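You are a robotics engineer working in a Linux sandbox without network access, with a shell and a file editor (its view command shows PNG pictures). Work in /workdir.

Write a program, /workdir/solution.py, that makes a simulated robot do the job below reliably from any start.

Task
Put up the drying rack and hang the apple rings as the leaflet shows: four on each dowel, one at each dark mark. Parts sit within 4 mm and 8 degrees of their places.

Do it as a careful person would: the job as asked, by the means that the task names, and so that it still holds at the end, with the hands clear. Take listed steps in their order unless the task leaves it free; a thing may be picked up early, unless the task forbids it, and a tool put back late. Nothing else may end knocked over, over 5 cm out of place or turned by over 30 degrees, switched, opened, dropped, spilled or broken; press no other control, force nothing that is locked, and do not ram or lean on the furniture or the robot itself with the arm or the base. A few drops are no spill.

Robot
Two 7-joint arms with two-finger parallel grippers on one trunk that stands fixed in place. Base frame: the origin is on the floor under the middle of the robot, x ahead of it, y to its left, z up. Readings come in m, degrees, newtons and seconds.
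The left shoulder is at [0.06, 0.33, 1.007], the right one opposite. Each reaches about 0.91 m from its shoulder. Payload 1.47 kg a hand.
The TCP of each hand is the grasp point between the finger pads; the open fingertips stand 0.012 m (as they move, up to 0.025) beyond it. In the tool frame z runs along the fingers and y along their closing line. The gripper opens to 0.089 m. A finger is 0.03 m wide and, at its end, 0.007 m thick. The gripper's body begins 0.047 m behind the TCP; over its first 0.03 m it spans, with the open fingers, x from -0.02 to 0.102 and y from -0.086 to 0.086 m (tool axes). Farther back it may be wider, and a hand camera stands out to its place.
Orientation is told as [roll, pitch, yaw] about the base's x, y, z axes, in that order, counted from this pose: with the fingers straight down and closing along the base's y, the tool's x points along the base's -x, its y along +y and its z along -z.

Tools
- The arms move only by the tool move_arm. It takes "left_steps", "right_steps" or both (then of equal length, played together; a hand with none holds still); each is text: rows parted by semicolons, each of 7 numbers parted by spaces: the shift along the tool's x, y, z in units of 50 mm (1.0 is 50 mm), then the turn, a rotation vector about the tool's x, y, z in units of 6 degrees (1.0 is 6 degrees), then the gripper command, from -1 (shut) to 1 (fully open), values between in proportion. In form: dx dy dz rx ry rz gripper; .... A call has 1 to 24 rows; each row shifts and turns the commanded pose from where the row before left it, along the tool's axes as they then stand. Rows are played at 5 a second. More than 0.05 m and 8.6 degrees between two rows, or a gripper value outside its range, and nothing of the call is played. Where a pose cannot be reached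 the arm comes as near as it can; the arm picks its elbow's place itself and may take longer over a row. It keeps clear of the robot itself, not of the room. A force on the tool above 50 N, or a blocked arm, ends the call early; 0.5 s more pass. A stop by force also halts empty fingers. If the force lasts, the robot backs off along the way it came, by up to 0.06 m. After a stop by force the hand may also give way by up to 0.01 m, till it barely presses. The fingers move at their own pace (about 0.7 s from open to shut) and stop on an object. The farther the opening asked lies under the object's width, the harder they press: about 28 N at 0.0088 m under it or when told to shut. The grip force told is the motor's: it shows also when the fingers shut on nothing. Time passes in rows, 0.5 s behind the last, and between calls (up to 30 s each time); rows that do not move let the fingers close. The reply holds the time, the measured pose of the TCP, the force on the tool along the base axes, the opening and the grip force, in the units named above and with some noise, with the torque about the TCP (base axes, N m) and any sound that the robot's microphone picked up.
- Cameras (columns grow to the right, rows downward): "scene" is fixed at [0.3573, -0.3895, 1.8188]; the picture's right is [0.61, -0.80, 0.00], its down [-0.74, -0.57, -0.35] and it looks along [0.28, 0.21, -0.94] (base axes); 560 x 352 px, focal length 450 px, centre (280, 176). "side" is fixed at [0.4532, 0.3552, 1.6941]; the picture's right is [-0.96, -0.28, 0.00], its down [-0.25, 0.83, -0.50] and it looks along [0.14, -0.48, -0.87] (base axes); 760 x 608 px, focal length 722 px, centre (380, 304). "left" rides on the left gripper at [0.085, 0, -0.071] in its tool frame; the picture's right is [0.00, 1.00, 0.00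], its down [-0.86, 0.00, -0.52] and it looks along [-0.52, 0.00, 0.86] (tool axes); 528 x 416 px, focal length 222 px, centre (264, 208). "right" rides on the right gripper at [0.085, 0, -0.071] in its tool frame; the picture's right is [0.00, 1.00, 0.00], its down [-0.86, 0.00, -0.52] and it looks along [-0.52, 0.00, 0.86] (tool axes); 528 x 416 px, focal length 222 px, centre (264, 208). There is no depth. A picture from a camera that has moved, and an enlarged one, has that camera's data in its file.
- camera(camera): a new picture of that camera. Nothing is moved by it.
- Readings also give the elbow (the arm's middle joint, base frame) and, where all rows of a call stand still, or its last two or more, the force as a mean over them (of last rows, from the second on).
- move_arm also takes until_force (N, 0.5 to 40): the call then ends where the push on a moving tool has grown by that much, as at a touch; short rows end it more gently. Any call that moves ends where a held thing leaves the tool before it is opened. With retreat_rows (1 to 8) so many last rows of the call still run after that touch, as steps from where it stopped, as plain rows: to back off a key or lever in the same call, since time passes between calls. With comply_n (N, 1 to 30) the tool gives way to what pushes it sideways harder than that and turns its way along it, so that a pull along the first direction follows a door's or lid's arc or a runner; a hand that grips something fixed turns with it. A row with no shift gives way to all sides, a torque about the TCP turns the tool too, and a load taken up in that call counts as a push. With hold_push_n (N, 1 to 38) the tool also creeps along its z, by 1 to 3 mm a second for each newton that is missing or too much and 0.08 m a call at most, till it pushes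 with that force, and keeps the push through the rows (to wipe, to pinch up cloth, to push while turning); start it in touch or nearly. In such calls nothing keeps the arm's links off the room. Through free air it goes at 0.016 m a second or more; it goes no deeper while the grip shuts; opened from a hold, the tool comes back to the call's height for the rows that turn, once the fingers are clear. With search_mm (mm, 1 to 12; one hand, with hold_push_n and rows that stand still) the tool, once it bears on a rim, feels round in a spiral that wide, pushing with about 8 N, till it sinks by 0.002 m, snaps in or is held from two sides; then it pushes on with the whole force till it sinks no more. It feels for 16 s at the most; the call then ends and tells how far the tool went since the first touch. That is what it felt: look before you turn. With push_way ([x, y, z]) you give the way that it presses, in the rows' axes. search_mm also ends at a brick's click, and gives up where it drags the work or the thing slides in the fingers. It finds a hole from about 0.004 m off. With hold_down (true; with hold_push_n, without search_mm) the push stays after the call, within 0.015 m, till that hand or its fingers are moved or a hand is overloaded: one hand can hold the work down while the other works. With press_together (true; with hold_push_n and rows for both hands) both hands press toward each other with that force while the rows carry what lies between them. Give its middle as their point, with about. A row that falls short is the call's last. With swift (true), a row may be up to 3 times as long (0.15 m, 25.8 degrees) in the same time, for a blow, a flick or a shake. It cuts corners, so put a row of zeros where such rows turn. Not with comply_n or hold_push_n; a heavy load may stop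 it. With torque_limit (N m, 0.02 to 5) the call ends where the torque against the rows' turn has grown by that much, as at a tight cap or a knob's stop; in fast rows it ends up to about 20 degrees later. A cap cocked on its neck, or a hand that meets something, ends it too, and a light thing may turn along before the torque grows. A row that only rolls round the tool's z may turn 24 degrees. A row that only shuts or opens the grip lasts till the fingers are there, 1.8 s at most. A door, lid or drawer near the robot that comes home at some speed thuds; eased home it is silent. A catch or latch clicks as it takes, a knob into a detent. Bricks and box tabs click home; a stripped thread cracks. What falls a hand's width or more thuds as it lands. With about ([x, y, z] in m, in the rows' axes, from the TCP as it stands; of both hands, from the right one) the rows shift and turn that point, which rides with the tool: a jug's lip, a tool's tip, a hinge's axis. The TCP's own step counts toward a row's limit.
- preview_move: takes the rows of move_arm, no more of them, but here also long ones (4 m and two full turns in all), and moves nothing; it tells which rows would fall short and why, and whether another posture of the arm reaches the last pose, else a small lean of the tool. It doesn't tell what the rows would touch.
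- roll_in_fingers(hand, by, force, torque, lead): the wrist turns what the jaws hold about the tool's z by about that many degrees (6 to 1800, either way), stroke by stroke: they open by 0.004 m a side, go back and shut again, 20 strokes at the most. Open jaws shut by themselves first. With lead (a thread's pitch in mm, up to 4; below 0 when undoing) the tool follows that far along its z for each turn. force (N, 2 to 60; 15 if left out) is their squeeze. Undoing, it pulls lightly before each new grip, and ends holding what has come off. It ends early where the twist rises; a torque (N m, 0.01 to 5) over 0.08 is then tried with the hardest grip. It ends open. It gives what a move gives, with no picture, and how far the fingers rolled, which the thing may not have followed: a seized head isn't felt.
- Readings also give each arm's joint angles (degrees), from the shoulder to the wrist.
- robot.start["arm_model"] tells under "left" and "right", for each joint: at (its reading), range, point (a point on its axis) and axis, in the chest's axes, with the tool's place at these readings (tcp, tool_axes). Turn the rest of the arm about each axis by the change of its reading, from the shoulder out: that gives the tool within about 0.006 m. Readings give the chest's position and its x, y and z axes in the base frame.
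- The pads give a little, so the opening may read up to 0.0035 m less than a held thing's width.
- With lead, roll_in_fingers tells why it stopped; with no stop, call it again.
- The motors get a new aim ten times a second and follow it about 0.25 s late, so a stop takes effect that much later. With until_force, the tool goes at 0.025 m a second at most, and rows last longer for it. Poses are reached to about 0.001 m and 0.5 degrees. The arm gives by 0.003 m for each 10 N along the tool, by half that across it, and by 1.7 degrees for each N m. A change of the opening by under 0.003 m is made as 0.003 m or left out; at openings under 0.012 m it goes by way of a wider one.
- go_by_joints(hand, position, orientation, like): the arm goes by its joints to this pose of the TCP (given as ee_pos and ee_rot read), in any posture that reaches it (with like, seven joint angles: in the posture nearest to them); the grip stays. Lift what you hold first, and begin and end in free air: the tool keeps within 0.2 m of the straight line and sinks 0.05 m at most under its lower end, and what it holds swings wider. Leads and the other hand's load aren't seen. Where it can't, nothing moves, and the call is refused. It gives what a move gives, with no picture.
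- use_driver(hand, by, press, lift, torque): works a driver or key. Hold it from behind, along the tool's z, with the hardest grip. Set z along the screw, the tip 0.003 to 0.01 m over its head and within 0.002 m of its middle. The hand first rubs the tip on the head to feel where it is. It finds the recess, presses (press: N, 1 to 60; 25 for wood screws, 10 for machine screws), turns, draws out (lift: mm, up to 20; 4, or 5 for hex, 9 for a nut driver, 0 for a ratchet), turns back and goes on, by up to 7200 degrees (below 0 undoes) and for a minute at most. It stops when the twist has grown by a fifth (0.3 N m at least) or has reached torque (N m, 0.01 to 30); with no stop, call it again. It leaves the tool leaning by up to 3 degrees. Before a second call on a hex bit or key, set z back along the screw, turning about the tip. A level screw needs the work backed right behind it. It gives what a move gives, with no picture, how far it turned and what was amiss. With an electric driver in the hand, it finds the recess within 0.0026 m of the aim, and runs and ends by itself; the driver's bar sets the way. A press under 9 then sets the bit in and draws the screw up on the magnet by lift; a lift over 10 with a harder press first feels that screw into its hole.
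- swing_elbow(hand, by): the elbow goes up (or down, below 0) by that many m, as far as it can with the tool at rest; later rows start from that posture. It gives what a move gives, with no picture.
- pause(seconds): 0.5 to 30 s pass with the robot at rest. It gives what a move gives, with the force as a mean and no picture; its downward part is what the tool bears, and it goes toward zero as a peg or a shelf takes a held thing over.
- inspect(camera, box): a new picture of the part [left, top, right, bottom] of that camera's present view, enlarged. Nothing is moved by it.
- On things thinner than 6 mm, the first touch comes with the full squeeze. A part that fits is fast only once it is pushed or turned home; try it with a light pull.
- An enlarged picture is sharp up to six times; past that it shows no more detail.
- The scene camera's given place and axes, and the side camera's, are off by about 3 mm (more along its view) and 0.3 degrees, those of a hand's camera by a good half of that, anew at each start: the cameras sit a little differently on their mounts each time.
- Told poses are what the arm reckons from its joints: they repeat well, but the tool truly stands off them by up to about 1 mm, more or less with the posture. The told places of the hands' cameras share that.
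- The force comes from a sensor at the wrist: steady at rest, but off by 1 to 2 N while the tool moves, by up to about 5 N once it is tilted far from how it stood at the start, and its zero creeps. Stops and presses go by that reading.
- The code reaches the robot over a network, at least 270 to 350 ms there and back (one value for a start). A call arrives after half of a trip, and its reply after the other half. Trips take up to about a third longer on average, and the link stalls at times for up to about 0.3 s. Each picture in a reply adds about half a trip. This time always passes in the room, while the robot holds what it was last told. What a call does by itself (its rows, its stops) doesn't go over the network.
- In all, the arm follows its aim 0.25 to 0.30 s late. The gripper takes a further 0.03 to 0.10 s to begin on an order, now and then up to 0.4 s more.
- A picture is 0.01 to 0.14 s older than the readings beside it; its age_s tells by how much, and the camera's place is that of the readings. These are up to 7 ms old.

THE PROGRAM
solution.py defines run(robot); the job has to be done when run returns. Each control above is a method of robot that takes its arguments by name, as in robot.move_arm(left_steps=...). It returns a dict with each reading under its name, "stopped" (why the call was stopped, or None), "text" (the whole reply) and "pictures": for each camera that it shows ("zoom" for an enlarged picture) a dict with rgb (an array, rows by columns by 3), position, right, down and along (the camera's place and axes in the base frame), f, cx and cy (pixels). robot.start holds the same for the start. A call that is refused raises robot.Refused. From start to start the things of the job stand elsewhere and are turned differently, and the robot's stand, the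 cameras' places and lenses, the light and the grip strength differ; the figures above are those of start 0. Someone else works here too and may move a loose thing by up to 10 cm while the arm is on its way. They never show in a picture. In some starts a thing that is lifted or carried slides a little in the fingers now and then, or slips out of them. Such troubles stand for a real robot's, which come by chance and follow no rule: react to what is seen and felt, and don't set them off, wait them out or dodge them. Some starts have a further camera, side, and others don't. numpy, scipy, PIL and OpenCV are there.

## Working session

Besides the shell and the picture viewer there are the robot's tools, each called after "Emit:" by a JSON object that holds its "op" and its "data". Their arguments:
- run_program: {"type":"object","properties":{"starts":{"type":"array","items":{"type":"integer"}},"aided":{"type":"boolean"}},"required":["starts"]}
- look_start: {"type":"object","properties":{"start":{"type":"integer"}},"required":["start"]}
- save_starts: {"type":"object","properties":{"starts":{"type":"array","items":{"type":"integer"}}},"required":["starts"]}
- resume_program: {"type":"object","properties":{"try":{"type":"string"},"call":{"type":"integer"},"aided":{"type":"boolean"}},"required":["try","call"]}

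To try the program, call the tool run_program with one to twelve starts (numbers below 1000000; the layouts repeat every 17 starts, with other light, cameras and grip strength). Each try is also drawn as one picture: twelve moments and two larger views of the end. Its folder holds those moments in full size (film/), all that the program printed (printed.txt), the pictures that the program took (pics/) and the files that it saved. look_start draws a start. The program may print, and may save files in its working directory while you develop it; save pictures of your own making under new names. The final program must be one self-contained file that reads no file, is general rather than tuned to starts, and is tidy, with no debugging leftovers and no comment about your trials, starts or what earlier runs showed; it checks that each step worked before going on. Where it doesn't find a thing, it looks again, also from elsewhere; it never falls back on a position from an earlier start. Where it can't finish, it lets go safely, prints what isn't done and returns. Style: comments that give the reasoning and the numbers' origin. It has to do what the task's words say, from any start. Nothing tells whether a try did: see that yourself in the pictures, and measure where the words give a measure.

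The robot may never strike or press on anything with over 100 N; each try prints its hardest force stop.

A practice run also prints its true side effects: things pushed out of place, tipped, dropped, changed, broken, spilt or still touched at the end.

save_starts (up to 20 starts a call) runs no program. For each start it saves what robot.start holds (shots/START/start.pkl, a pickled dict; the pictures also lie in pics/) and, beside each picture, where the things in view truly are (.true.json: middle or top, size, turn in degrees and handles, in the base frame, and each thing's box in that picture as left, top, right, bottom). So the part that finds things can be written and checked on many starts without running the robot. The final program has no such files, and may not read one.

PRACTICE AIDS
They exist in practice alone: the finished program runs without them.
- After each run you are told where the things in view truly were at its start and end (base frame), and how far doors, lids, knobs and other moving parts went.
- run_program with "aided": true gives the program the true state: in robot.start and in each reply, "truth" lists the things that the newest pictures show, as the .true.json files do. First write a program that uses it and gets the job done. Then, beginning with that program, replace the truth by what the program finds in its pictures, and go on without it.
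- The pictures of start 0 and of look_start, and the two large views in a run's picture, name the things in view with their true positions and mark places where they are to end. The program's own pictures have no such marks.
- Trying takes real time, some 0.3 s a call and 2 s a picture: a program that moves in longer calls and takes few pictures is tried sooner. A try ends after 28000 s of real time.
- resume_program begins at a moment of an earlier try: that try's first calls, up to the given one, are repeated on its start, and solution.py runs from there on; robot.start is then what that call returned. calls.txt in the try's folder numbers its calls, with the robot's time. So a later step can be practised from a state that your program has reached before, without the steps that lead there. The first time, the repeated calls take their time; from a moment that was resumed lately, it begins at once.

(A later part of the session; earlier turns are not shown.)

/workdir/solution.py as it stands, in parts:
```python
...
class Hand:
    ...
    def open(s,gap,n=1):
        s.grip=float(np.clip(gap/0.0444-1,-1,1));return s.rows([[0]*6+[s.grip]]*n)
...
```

```bash
cd /workdir; ls; cat lib0.py; cat tools.py
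```

```text
exp.py
lib0.py
ov.py
ov.txt
pics
runs
shots
solution.py
start0
tools.py
import numpy as np,time,cv2,pickle
from scipy.spatial.transform import Rotation as Rot
X,Y,Z=np.eye(3)
DOWN=np.diag([-1.,1.,-1.])
def unit(v): return np.asarray(v,float)/np.linalg.norm(v)
def turn(axis,deg): return Rot.from_rotvec(unit(axis)*np.radians(deg)).as_matrix()
def frame(z,x):
    z=unit(z);x=unit(x-z*(x@z));return np.column_stack([x,np.cross(z,x),z])
def leaning(heading,tilt): return turn(Z,heading+180)@turn(Y,tilt)@DOWN
class Hand:
    def __init__(s,robot,name,state):
        s.robot,s.name,s.state=robot,name,state;s.grip=1.;s.sync()
    def __getitem__(s,k): return s.state[s.name+'_'+k]
    @property
    def p(s): return np.array(s['ee_pos'])
    @property
    def R(s): return Rot.from_euler('xyz',s['ee_rot'],degrees=True).as_matrix()@DOWN
    @property
    def f(s): return np.array(s['ft_force'])
    def take(s,r):
        s.state.update(r);return r
    def rows(s,rows,**kw):
        t='; '.join(' '.join('%.5f'%v for v in r) for r in rows)
        return s.take(s.robot.move_arm(**{s.name+'_steps':t},**kw))
    def sync(s): s.cp,s.cR=s.p,s.R
    def move(s,p,R=None,step=0.03,deg=7,settle=0,ease=False,**kw):
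        p0,R0=s.cp,s.cR
        if R is None:R=R0
        w=Rot.from_matrix(R0.T@R).as_rotvec();d=np.asarray(p)-p0
        n=int(max(1,np.ceil(np.linalg.norm(d)/step),np.ceil(np.degrees(np.linalg.norm(w))/deg)))
        t=np.linspace(0,1,n+1)
        if ease: n=int(np.ceil(n*1.57))+1;t=(1-np.cos(np.linspace(0,np.pi,n+1)))/2
        rows=[[*((R0@Rot.from_rotvec(w*t[i]).as_matrix()).T@d*(t[i+1]-t[i])/0.05),*(np.degrees(w)*(t[i+1]-t[i])/6),s.grip] for i in range(n)]+[[0]*6+[s.grip]]*settle
        for i in range(0,len(rows),24):
            r=s.rows(rows[i:i+24],**kw)
            if r['stopped']:print('STOP',r['stopped']);break
        s.cp,s.cR=np.array(p,float),R
        e=s.err(p,R)
        if r['stopped'] or np.abs(e[0]).max()>2.5 or np.abs(e[1]).max()>1:
            print('   off',e,s['joint angles'],[l for l in r['text'].split('\n') if 'short' in l]);s.sync()
        return r
    def open(s,gap,n=1):
        s.grip=float(np.clip(gap/0.0444-1,-1,1));return s.rows([[0]*6+[s.grip]]*n)
    def joints(s,p,R,like=None):
        o=Rot.from_matrix(R@DOWN).as_euler('xyz',degrees=True)
        kw={} if like is None else {'like':list(like)}
        r=s.take(s.robot.go_by_joints(hand=s.name,position=[float(v) for v in p],orientation=[float(v) for v in o],**kw));s.sync();return r
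    def err(s,p,R):
        return np.round((s.p-p)*1000,1),np.round(np.degrees(Rot.from_matrix(s.R@R.T).as_rotvec()),1)
def hands(robot):
    st=dict(robot.start);return Hand(robot,'left',st),Hand(robot,'right',st)

def tipz(gap): return .012+np.sqrt(.055**2-(gap/2-.00894)**2)-.04204
def truth(robot,name=None,cam='scene'):
    T=robot.camera(camera=cam)['truth']
    return [t for t in T if name is None or name in t['name']]
def extra(r):
    return [l for l in r['text'].split('\n') if not l.split(':')[0] in ('time','chest position','chest axes') and not (l.split(':')[0] in r and l.startswith(('left_','right_'))) and 'joints allow' not in l]
import json,numpy as np,cv2
from PIL import Image
def loadpic(p):
    d=json.load(open(p.replace('.png','.json')))
    d={k:(np.array(v) if isinstance(v,list) else v) for k,v in d.items()}
    d['rgb']=np.array(Image.open(p).convert('RGB'))
    return d
def proj(c,P):
    d=np.asarray(P,float)-c['position']
    z=d@c['along']
    return np.stack([c['cx']+c['f']*(d@c['right'])/z,c['cy']+c['f']*(d@c['down'])/z],-1)
def unproj(c,uv,z):
    uv=np.asarray(uv,float)
    r=((uv[...,:1]-c['cx'])/c['f'])*c['right']+((uv[...,1:]-c['cy'])/c['f'])*c['down']+c['along']
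    t=(z-c['position'][2])/r[...,2:]
    return c['position']+t*r
def ortho(c,ctr,yaw,w,h,res,z):
    a=np.radians(yaw);ex=np.array([np.cos(a),np.sin(a),0]);ey=np.array([np.sin(a),-np.cos(a),0])
    u=(np.arange(int(w/res))+.5)*res-w/2;v=(np.arange(int(h/res))+.5)*res-h/2
    P=np.array([ctr[0],ctr[1],z])+u[None,:,None]*ex+v[:,None,None]*ey
    uv=proj(c,P).astype(np.float32)-.5
    return cv2.remap(c['rgb'],uv[...,0],uv[...,1],cv2.INTER_CUBIC)
def sheet(ims,cols,path,scale=1):
    ims=[Image.open(i).convert('RGB') if isinstance(i,str) else Image.fromarray(i) for i in ims]
    w=max(i.width for i in ims);h=max(i.height for i in ims)
    W=Image.new('RGB',(w*cols,h*((len(ims)+cols-1)//cols)))
    for k,i in enumerate(ims): W.paste(i,((k%cols)*w,(k//cols)*h))
    if scale!=1: W=W.resize((int(W.width*scale),int(W.height*scale)),Image.LANCZOS)
    W.save(path)
```

```bash
cd /workdir; cat runs/009_start0/solution.py | sed -n '100,400p'; ls runs; cat ov.txt | head -80
```

```text
        rings=sorted([t for t in T if 'apple' in t['name'] and sg*(t['centre'][1]-bc[1])>0],key=lambda t:t['centre'][0])
        a=turn(Z,d['yaw']+90)@Y*sg
        s,c=sc(30)
        R0=turn(a*sg,-18)@frame(s*a-c*Z,a)
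        end=np.array(d['centre'])-0.128*a
        corner=np.array([0.015,0,0.025])
        p=end+0.024*a+0.004*turn(a*sg,-18)@Z-R0@corner
        H.grip=0.018/0.0444-1
        H.move(p+0.08*Z,R0);print('pre',H['joint angles'])
        robot.camera(camera=H.name)
        H.move(p,R0,until_force=5);H.open(0);print('dowel',H['finger_gap'],H['grasp_force'],H.f)
        if H['finger_gap']<0.004:return
        e_t=R0.T@(end-p)
        H.move(p+0.10*Z,R0,ease=True)
        a=Y*sg
        Rs=turn(Y,-18)@frame(s*a-c*Z,a)
        E=np.array([0.58,bc[1]-sg*0.128,0.86])
        H.move(E-Rs@e_t,Rs,ease=True);print('station',H['joint angles'])
        for t,m in zip(rings,(0.065,0.107,0.149,0.191)):
            rc=np.array(t['centre'])
            sh=np.array([0.06,0.33*sg,0]);hd=np.degrees(np.arctan2(*(rc-sh)[1::-1]))
            Rp=leaning(hd*0.5,50)
            corner=np.array([-0.015,0,tipz(0.058)])
            p=rc-0.003*Z-Rp@corner
            G.grip=0.072/0.0444-1
            G.move(p+0.08*Z,Rp);print('ring',G['joint angles'])
            robot.camera(camera=G.name)
            G.move(p+0.01*Z,Rp)
            G.move(p,Rp,until_force=4);G.open(0.055,4);print('  grip',G['finger_gap'],G['grasp_force'],G.f)
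            r_t=G.R.T@(rc-G.p)
            G.move(p+0.12*Z,Rp,ease=True);print('  lifted',G['finger_gap'],G['grasp_force'],G.f)
            s,c=sc(62)
            Rt=frame(-c*a-s*Z,a)
            G.move(E+0.28*a+0.03*Z-Rt@r_t,Rt,ease=True);print('  at tip',G['joint angles'])
            G.move(E+0.275*a-Rt@r_t,Rt,ease=True)
            robot.camera(camera=G.name)
            robot.camera(camera=H.name)
            G.move(E+m*a-Rt@r_t,Rt,step=0.02,ease=True);print('  on',G['joint angles'],G.f,H.f)
            G.move(G.cp-0.004*Z)
            robot.camera(camera=H.name)
            G.open(0.072)
            G.move(G.cp+0.06*Z)
            robot.camera(camera=G.name)
            print([(t['name'][:6],t['centre'],t['yaw'],t['tilt']) for t in truth(robot,cam=H.name) if t['centre'][2]>0.81])
            G.move(G.cp+0.04*Z+0.2*a)
        s,c=sc(30)
        G.move([0.5,sg*0.3,0.98],leaning(0,30))
        Ef=bc+B@[sx*0.038,-sg*(0.128+0.014),0];Ef[2]=0.835
        Rf=B@Rs
        H.move(H.cp+0.05*Z,ease=True)
        H.move(Ef+0.07*Z-Rf@e_t,Rf,step=0.02,ease=True)
        H.move(Ef+0.015*Z-Rf@e_t,Rf,step=0.02,ease=True)
        robot.camera(camera=H.name);robot.inspect(camera='side',box=[200,180,420,400])
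        H.move(Ef-0.005*Z-Rf@e_t,Rf,step=0.002,until_force=2);print('laid',H.p+H.R@e_t,H.f)
        H.open(0.022)
        robot.inspect(camera='side',box=[200,180,420,400])
        print([(t['name'][:6],t['centre'],t['yaw'],t['tilt']) for t in truth(robot,cam=H.name) if t['centre'][2]>0.79])
        H.move(H.cp-0.014*B@a);H.open(0);H.move(H.cp+0.014*B@a,step=0.003);H.open(0.022)
        H.move(H.cp-0.02*B@a+0.05*Z)
        print([(t['name'][:6],t['centre'],t['yaw'],t['tilt']) for t in truth(robot,cam=H.name) if t['centre'][2]>0.79])
        H.move([0.5,-sg*0.3,0.98],leaning(0,30))
    robot.inspect(camera='side',box=[200,180,420,400])
002_start0
003_start3
004_start0
005_start0
006_start0
007_start0
008_start0
009_start0
010_start1
010_start10
010_start11
010_start12
010_start2
010_start3
010_start4
010_start5
010_start6
010_start7
010_start8
010_start9
== 0 ['scene', 'right', 'left', 'side'] [0.4611, 0.0456, 1.0075] [0.423, -0.326, 1.047] [0.0, -0.1, 0.0] [0.0, 0.0, 0.0] [0.0002, -0.0001, 1.007] [1.0, 0.0, 0.0] {'scene': ((352, 560, 3), 449.8), 'right': ((416, 528, 3), 222.1), 'left': ((416, 528, 3), 222.1), 'side': ((608, 760, 3), 721.5)} [ 0.3573 -0.3895  1.8188]
    apple ring [0.627, -0.545, 0.759] [0.058, 0.058, 0.009] 53.0 10 [0.748, 0.771] {}
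    apple ring [0.643, 0.067, 0.76] [0.058, 0.058, 0.009] -61.0 0 [0.756, 0.765] {}
    apple ring [0.644, -0.404, 0.76] [0.058, 0.058, 0.009] -86.0 0 [0.756, 0.765] {}
    apple ring [0.646, 0.199, 0.76] [0.058, 0.058, 0.009] -86.0 0 [0.756, 0.765] {}
    apple ring [0.731, -0.515, 0.76] [0.058, 0.058, 0.009] 143.0 0 [0.756, 0.765] {}
    apple ring [0.75, -0.375, 0.76] [0.058, 0.058, 0.009] 108.0 0 [0.756, 0.765] {}
    apple ring [0.756, 0.072, 0.76] [0.058, 0.058, 0.009] -90.0 0 [0.756, 0.765] {}
    apple ring [0.814, 0.162, 0.758] [0.058, 0.058, 0.009] -103.0 8 [0.749, 0.768] {}
    dowel rest [0.586, -0.12, 0.759] [0.162, 0.072, 0.019] -87.0 0 [0.75, 0.769] {}
    drying rack base [0.724, -0.151, 0.76] [0.26, 0.144, 0.02] -91.0 0 [0.75, 0.77] {}
    forked post [0.554, -0.383, 0.793] [0.018, 0.018, 0.087] -68.0 0 [0.75, 0.837] {}
    forked post [0.556, 0.164, 0.793] [0.018, 0.018, 0.087] -115.0 0 [0.75, 0.837] {}
    forked post [0.563, 0.091, 0.793] [0.018, 0.018, 0.087] -80.0 0 [0.75, 0.837] {}
    forked post [0.573, -0.338, 0.793] [0.018, 0.018, 0.087] -98.0 0 [0.75, 0.837] {}
    wooden dowel [0.564, -0.121, 0.768] [0.256, 0.008, 0.008] -87.0 11 [0.763, 0.773] {}
    wooden dowel [0.608, -0.119, 0.768] [0.256, 0.008, 0.008] -87.0 11 [0.763, 0.773] {}
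== 1 ['scene', 'right', 'left', 'side'] [0.4224, 0.1904, 1.0555] [0.4113, -0.2125, 1.0819] [0.0, 0.0, 0.1] [0.0, -0.1, 0.0] [-0.0, -0.0001, 1.0069] [1.0, 0.0, 0.0] {'scene': ((352, 560, 3), 403.2), 'right': ((416, 528, 3), 222.1), 'left': ((416, 528, 3), 222.1), 'side': ((608, 760, 3), 835.2)} [0.4034 0.2559 1.8018]
    apple ring [0.636, -0.39, 0.76] [0.058, 0.058, 0.009] -70.0 0 [0.756, 0.765] {}
    apple ring [0.649, -0.289, 0.76] [0.058, 0.058, 0.009] -41.0 0 [0.756, 0.765] {}
    apple ring [0.657, 0.178, 0.76] [0.058, 0.058, 0.009] 82.0 0 [0.756, 0.765] {}
    apple ring [0.665, 0.306, 0.759] [0.058, 0.058, 0.009] 99.0 9 [0.749, 0.769] {}
    apple ring [0.76, 0.144, 0.76] [0.058, 0.058, 0.009] -101.0 0 [0.756, 0.765] {}
    apple ring [0.764, -0.294, 0.76] [0.058, 0.058, 0.009] -92.0 0 [0.756, 0.765] {}
    apple ring [0.788, -0.372, 0.76] [0.058, 0.058, 0.009] 9.0 0 [0.756, 0.765] {}
    apple ring [0.925, 0.257, 0.754] [0.058, 0.058, 0.009] -155.0 0 [0.75, 0.759] {}
    dowel rest [0.569, -0.077, 0.759] [0.162, 0.072, 0.019] -97.0 0 [0.75, 0.769] {}
    drying rack base [0.723, -0.055, 0.76] [0.26, 0.144, 0.02] -90.0 0 [0.75, 0.77] {}
    forked post [0.531, -0.286, 0.793] [0.018, 0.018, 0.087] -77.0 0 [0.75, 0.837] {}
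    forked post [0.531, 0.135, 0.793] [0.018, 0.018, 0.087] -66.0 0 [0.75, 0.837] {}
    forked post [0.538, 0.079, 0.793] [0.018, 0.018, 0.087] -108.0 0 [0.75, 0.837] {}
    forked post [0.566, -0.262, 0.793] [0.018, 0.018, 0.087] -93.0 0 [0.75, 0.837] {}
    wooden dowel [0.548, -0.075, 0.768] [0.256, 0.008, 0.008] -97.0 11 [0.763, 0.773] {}
    wooden dowel [0.592, -0.08, 0.768] [0.256, 0.008, 0.008] -97.0 11 [0.763, 0.773] {}
== 2 ['scene', 'right', 'left', 'side'] [0.426, 0.1805, 1.0259] [0.409, -0.2162, 1.0491] [-0.1, 0.1, 0.1] [0.0, -0.1, 0.0] [0.0, -0.0, 1.0069] [1.0, 0.0, 0.0] {'scene': ((352, 560, 3), 400.4), 'right': ((416, 528, 3), 222.1), 'left': ((416, 528, 3), 222.1), 'side': ((608, 760, 3), 654.2)} [ 0.3541 -0.1939  1.8339]
    apple ring [0.638, 0.297, 0.76] [0.058, 0.058, 0.009] -56.0 0 [0.756, 0.765] {}
    apple ring [0.645, -0.386, 0.76] [0.058, 0.058, 0.009] -80.0 0 [0.756, 0.765] {}
    apple ring [0.66, 0.203, 0.76] [0.058, 0.058, 0.009] -97.0 0 [0.756, 0.765] {}
    apple ring [0.663, -0.272, 0.76] [0.058, 0.058, 0.009] -72.0 0 [0.756, 0.765] {}
    apple ring [0.748, 0.192, 0.76] [0.058, 0.058, 0.009] -97.0 0 [0.756, 0.765] {}
    apple ring [0.75, -0.415, 0.76] [0.058, 0.058, 0.009] -164.0 0 [0.756, 0.765] {}
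    apple ring [0.774, -0.278, 0.76] [0.058, 0.058, 0.009] -65.0 0 [0.756, 0.765] {}
    apple ring [0.823, 0.266, 0.758] [0.058, 0.058, 0.009] 98.0 7 [0.749, 0.767] {}
    dowel rest [0.577, -0.004, 0.759] [0.162, 0.072, 0.019] -90.0 0 [0.75, 0.769] {}
    drying rack base [0.716, -0.035, 0.76] [0.26, 0.144, 0.02] -91.0 0 [0.75, 0.77] {}
    forked post [0.536, -0.281, 0.793] [0.018, 0.018, 0.087] -72.0 0 [0.75, 0.837] {}
    forked post [0.536, -0.186, 0.793] [0.018, 0.018, 0.087] -94.0 0 [0.75, 0.837] {}
    forked post [0.542, 0.156, 0.793] [0.018, 0.018, 0.087] -70.0 0 [0.75, 0.837] {}
    forked post [0.548, 0.199, 0.793] [0.018, 0.018, 0.087] -58.0 0 [0.75, 0.837] {}
    wooden dowel [0.555, -0.005, 0.768] [0.256, 0.008, 0.008] -90.0 11 [0.763, 0.773] {}
    wooden dowel [0.599, -0.004, 0.768] [0.256, 0.008, 0.008] -90.0 11 [0.763, 0.773] {}
== 3 ['scene', 'right', 'left', 'side'] [0.454, 0.092, 1.0509] [0.2426, -0.5596, 1.0306] [-0.1, 0.0, 0.2] [0.0, 0.1, 0.1] [-0.0, 0.0001, 1.0069] [1.0, 0.0, 0.0] {'scene': ((352, 560, 3), 418.9), 'right': ((416, 528, 3), 222.1), 'left': ((416, 528, 3), 222.1), 'side': ((608, 760, 3), 759.7)} [ 0.359  -0.2984  1.9066]
    apple ring [0.65, 0.117, 0.76] [0.058, 0.058, 0.009] 84.0 0 [0.756, 0.765] {}
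    apple ring [0.654, 0.207, 0.76] [0.058, 0.058, 0.009] -79.0 0 [0.756, 0.765] {}
    apple ring [0.655, -0.334, 0.76] [0.058, 0.058, 0.009] -53.0 0 [0.756, 0.765] {}
    apple ring [0.705, -0.432, 0.76] [0.058, 0.058, 0.009] -164.0 0 [0.756, 0.765] {}
    apple ring [0.755, -0.302, 0.76] [0.058, 0.058, 0.009] -89.0 0 [0.756, 0.765] {}
    apple ring [0.758, 0.136, 0.76] [0.058, 0.058, 0.009] -79.0 0 [0.756, 0.765] {}
    apple ring [0.781, 0.267, 0.76] [0.058, 0.058, 0.009] 29.0 11 [0.749, 0.77] {}
    apple ring [0.916, -0.425, 0.754] [0.058, 0.058, 0.009] -8.0 0 [0.75, 0.759] {}
    door [-0.05, -0.672, 0.999] None None None None {'handles': [[-0.322, -0.592, 0.978]], 'moves': 'turns', 'axis': [0.0, 0.0, -1.0], 'pivot': [0.342, -0.648, 1.0], 'now': 0.0, 'shut_open': [0.0, 100.0]}
    drying rack base [0.727, -0.106, 0.76] [0.26, 0.144, 0.02] -84.0 0 [0.75, 0.77] {}
    forked post [0.523, 0.082, 0.793] [0.018, 0.018, 0.087] -80.0 0 [0.75, 0.837] {}
    forked post [0.564, -0.267, 0.793] [0.018, 0.018, 0.087] -125.0 0 [0.75, 0.837] {}
    forked post [0.575, 0.064, 0.793] [0.018, 0.018, 0.087] -61.0 0 [0.75, 0.837] {}
    forked post [0.584, -0.323, 0.793] [0.018, 0.018, 0.087] -107.0 0 [0.75, 0.837] {}
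    wooden dowel [0.556, -0.104, 0.768] [0.256, 0.008, 0.008] -96.0 11 [0.763, 0.773] {}
    wooden dowel [0.6, -0.108, 0.768] [0.256, 0.008, 0.008] -96.0 11 [0.763, 0.773] {}
== 4 ['scene', 'right', 'left', 'side'] [0.3775, 0.1048, 1.0699] [0.4194, -0.1964, 1.0665] [0.0, 0.0, 0.0] [0.0, -0.1, -0.1] [0.0, 0.0001, 1.0068] [1.0, 0.0, 0.0] {'scene': ((352, 560, 3), 344.3), 'right': ((416, 528, 3), 222.1), 'left': ((416, 528, 3), 222.1), 'side': ((608, 760, 3), 624.1)} [0.417  0.1722 1.8131]
    apple ring [0.598, -0.437, 0.754] [0.058, 0.058, 0.009] -22.0 0 [0.75, 0.759] {}
    apple ring [0.645, 0.326, 0.76] [0.058, 0.058, 0.009] 79.0 0 [0.756, 0.765] {}
    apple ring [0.649, 0.201, 0.76] [0.058, 0.058, 0.009] -103.0 0 [0.756, 0.765] {}
    apple ring [0.657, -0.249, 0.76] [0.058, 0.058, 0.009] -87.0 0 [0.756, 0.765] {}
    apple ring [0.738, 0.156, 0.76] [0.058, 0.058, 0.009] 86.0 0 [0.756, 0.765] {}
    apple ring [0.746, -0.244, 0.76] [0.058, 0.058, 0.009] -87.0 0 [0.756, 0.765] {}
    apple ring [0.757, 0.294, 0.76] [0.058, 0.058, 0.009] 20.0 0 [0.756, 0.765] {}
    apple ring [0.827, -0.406, 0.754] [0.058, 0.058, 0.009] -21.0 0 [0.75, 0.759] {}
    dowel rest [0.571, -0.037, 0.759] [0.162, 0.072, 0.019] -89.0 0 [0.75, 0.769] {}
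    drying rack base [0.722, -0.052, 0.76] [0.26, 0.144, 0.02] -88.0 0 [0.75, 0.77] {}
    forked post [0.542, -0.241, 0.793] [0.018, 0.018, 0.087] -60.0 0 [0.75, 0.837] {}
```

View /workdir/start0/pics/000_side.png

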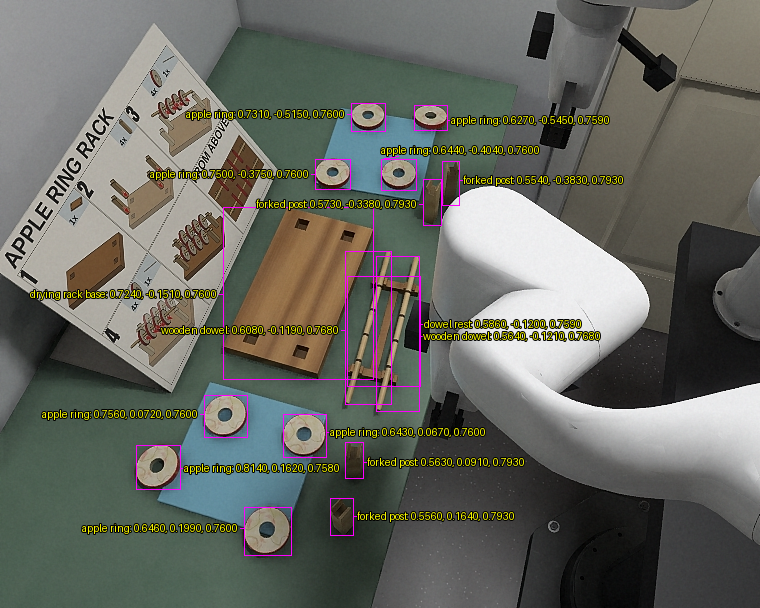

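View /workdir/start0/pics/000_scene.png

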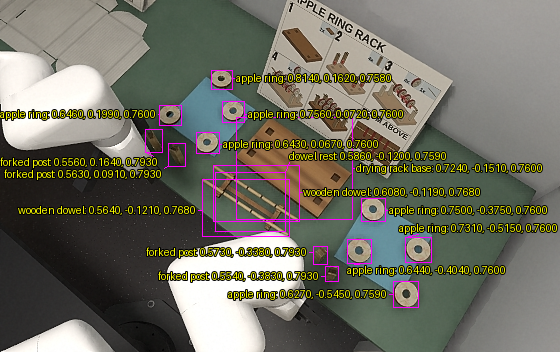

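```bash
cd /workdir; ls pics; cat runs/009_start0/solution.py | sed -n '55,100p'; python -c "
import pickle
s=pickle.load(open('shots/0/start.pkl','rb'))
print(s.keys()); 
import pprint; pprint.pprint(s['arm_model'],width=200)
"; ls -la --time-style=full-iso runs/010_start*/printed.txt
```

```text
a.png
leaf.png
ov1.png
ov2.png
parts.png
    T=robot.camera(camera=cam)['truth']
    return [t for t in T if name is None or name in t['name']]
def extra(r):
    return [l for l in r['text'].split('\n') if not l.split(':')[0] in ('time','chest position','chest axes') and not (l.split(':')[0] in r and l.startswith(('left_','right_'))) and 'joints allow' not in l]
def posts_in(robot,L,R):
    T=robot.start['truth']
    bc=np.array([t for t in T if 'base' in t['name']][0]['centre'])
    posts=[t for t in T if 'post' in t['name']]
    L.joints([0.5,0.25,0.98],leaning(0,30),[20,10,0,120,0,30,20]);R.joints([0.5,-0.35,0.98],leaning(0,30),[0,10,0,120,0,30,0])
    TILT=35
    for H,sg in ((L,1),(R,-1)):
        mine=sorted([t for t in posts if sg*(t['centre'][1]-bc[1])>0],key=lambda t:-t['centre'][0])
        for t,sx in zip(mine,(1,-1)):
            base=truth(robot,'base')[0]
            B=turn(Z,base['yaw']+90);bc=np.array(base['centre'])
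            top=np.array([*t['centre'][:2],0.837])
            R0=leaning(t['yaw']+90,TILT)
            g=np.array([-0.003,0,0.012])
            p=top-0.013*Z-R0@g
            H.grip=0.028/0.0444-1
            H.move(p+0.06*Z,R0)
            H.move(p,R0,until_force=5)
            r=H.open(0)
            foot=H.R.T@(top-0.087*Z-H.p);foot[1]=0
            H.move(p+0.11*Z,R0)
            R1=leaning(base['yaw']+90,TILT)
            s=bc+B@[sx*0.038,sg*0.105,0.01]
            p1=s-R1@foot
            H.move(p1+0.09*Z,R1)
            H.move(p1+0.01*Z,R1,settle=1);H.sync()
            H.move(p1+0.004*Z,R1,settle=1);print('over',H.err(p1,R1),H['joint angles'])
            robot.inspect(camera=H.name,box=[220,170,308,260])
            r=H.move(p1-0.02*Z,R1,step=0.002,until_force=6);print('down',H.err(p1,R1),H.f)
            if H.p[2]>p1[2]-0.01:
                r=H.rows([[0]*6+[-1]]*2,hold_push_n=10,search_mm=3,push_way=[float(v) for v in H.R.T@-Z]);H.sync();print('search',H.err(p1,R1),H.f)
            H.open(0.03);H.move(H.cp+0.06*Z)
        H.move([0.5,sg*0.3,0.98],leaning(0,30))
    print([ (t['centre'],t['yaw'],t['tilt'],t['foot_top_z']) for t in truth(robot,'post')])
def sc(d): return np.sin(np.radians(d)),np.cos(np.radians(d))
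def run(robot):
    L,R=hands(robot)
    T=truth(robot)
    base=[t for t in T if 'base' in t['name']][0];B=turn(Z,base['yaw']+90);bc=np.array(base['centre'])
    dowels=sorted([t for t in T if 'wooden' in t['name']],key=lambda t:-t['centre'][0])
    for H,G,sg,sx,d in ((R,L,1,1,dowels[0]),(L,R,-1,-1,dowels[1])):
        rings=sorted([t for t in T if 'apple' in t['name'] and sg*(t['centre'][1]-bc[1])>0],key=lambda t:t['centre'][0])
dict_keys(['stopped', 'text', 'time', 'left_ee_pos', 'left_ee_rot', 'left_ft_force', 'left_torque', 'left_finger_gap', 'left_grasp_force', 'left_joint angles', 'left_elbow', 'right_ee_pos', 'right_ee_rot', 'right_ft_force', 'right_torque', 'right_finger_gap', 'right_grasp_force', 'right_joint angles', 'right_elbow', 'chest position', 'chest axes', 'pictures', 'arm_model'])
{'left': {'at': [25.63, 2.78, 10.0, 107.03, -0.57, 70.1, -144.16],
          'axis': [[0.0, 0.0, -1.0], [0.4325, 0.9016, 0.0], [-0.0437, 0.021, -0.9988], [0.5823, 0.8129, -0.0084], [-0.7634, 0.5503, 0.3382], [0.585, 0.811, 0.001], [-0.0024, 0.0005, 1.0]],
          'point': [[0.06, 0.33, 0.0], [0.06, 0.33, 0.0], [0.0728, 0.3239, 0.2927], [0.1154, 0.2933, 0.2901], [0.3986, 0.0901, 0.2472], [0.3986, 0.0901, 0.2472], [0.4604, 0.0455, 0.1504]],
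          'range': [[-175.0, 175.0], [-116.0, 118.0], [-175.0, 175.0], [-3.0, 181.0], [-175.0, 175.0], [-95.0, 178.0], [-175.0, 175.0]],
          'slides': [False, False, False, False, False, False, False],
          'tcp': [0.4608, 0.0455, 0.0006],
          'tool_axes': [[-1.0, -0.0005, -0.0024], [-0.0005, 1.0, -0.0005], [0.0024, -0.0005, -1.0]]},
 'right': {'at': [-64.75, -39.27, 48.27, 124.29, 28.28, 84.92, 153.49],
           'axis': [[0.0, 0.0, 1.0], [0.9044, 0.4266, 0.0], [-0.2701, 0.5725, 0.7741], [0.3555, 0.8065, -0.4724], [0.8914, -0.4445, -0.088], [0.4462, 0.8949, -0.0005], [0.0002, -0.0006, -1.0]],
           'point': [[0.06, -0.33, 0.0], [0.06, -0.33, 0.0], [-0.0191, -0.1622, 0.2268], [0.0278, -0.17, 0.2489], [0.3549, -0.292, 0.2868], [0.3549, -0.292, 0.2868], [0.423, -0.326, 0.1898]],
           'range': [[-175.0, 175.0], [-116.0, 118.0], [-175.0, 175.0], [-3.0, 181.0], [-175.0, 175.0], [-95.0, 178.0], [-175.0, 175.0]],
           'slides': [False, False, False, False, False, False, False],
           'tcp': [0.423, -0.3261, 0.04],
           'tool_axes': [[-1.0, -0.0001, -0.0002], [-0.0001, 1.0, -0.0006], [0.0002, -0.0006, -1.0]]}}
-rw-r--r-- 1 agent agent  841 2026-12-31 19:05:27.375817756 +0000 runs/010_start1/printed.txt
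-rw-r--r-- 1 agent agent 1567 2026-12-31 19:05:12.351817122 +0000 runs/010_start10/printed.txt
-rw-r--r-- 1 agent agent 3557 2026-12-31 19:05:19.487817423 +0000 runs/010_start11/printed.txt
-rw-r--r-- 1 agent agent 1598 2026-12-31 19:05:21.119817492 +0000 runs/010_start12/printed.txt
-rw-r--r-- 1 agent agent  836 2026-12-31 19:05:16.687817305 +0000 runs/010_start2/printed.txt
-rw-r--r-- 1 agent agent 1589 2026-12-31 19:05:33.347818007 +0000 runs/010_start3/printed.txt
-rw-r--r-- 1 agent agent  841 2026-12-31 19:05:27.891817777 +0000 runs/010_start4/printed.txt
-rw-r--r-- 1 agent agent 1554 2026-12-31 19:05:08.279816950 +0000 runs/010_start5/printed.txt
-rw-r--r-- 1 agent agent  949 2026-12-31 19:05:20.807817479 +0000 runs/010_start6/printed.txt
-rw-r--r-- 1 agent agent 2024 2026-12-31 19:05:17.039817320 +0000 runs/010_start7/printed.txt
-rw-r--r-- 1 agent agent  856 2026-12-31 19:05:11.943817105 +0000 runs/010_start8/printed.txt
-rw-r--r-- 1 agent agent  829 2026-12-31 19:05:19.539817425 +0000 runs/010_start9/printed.txt
```

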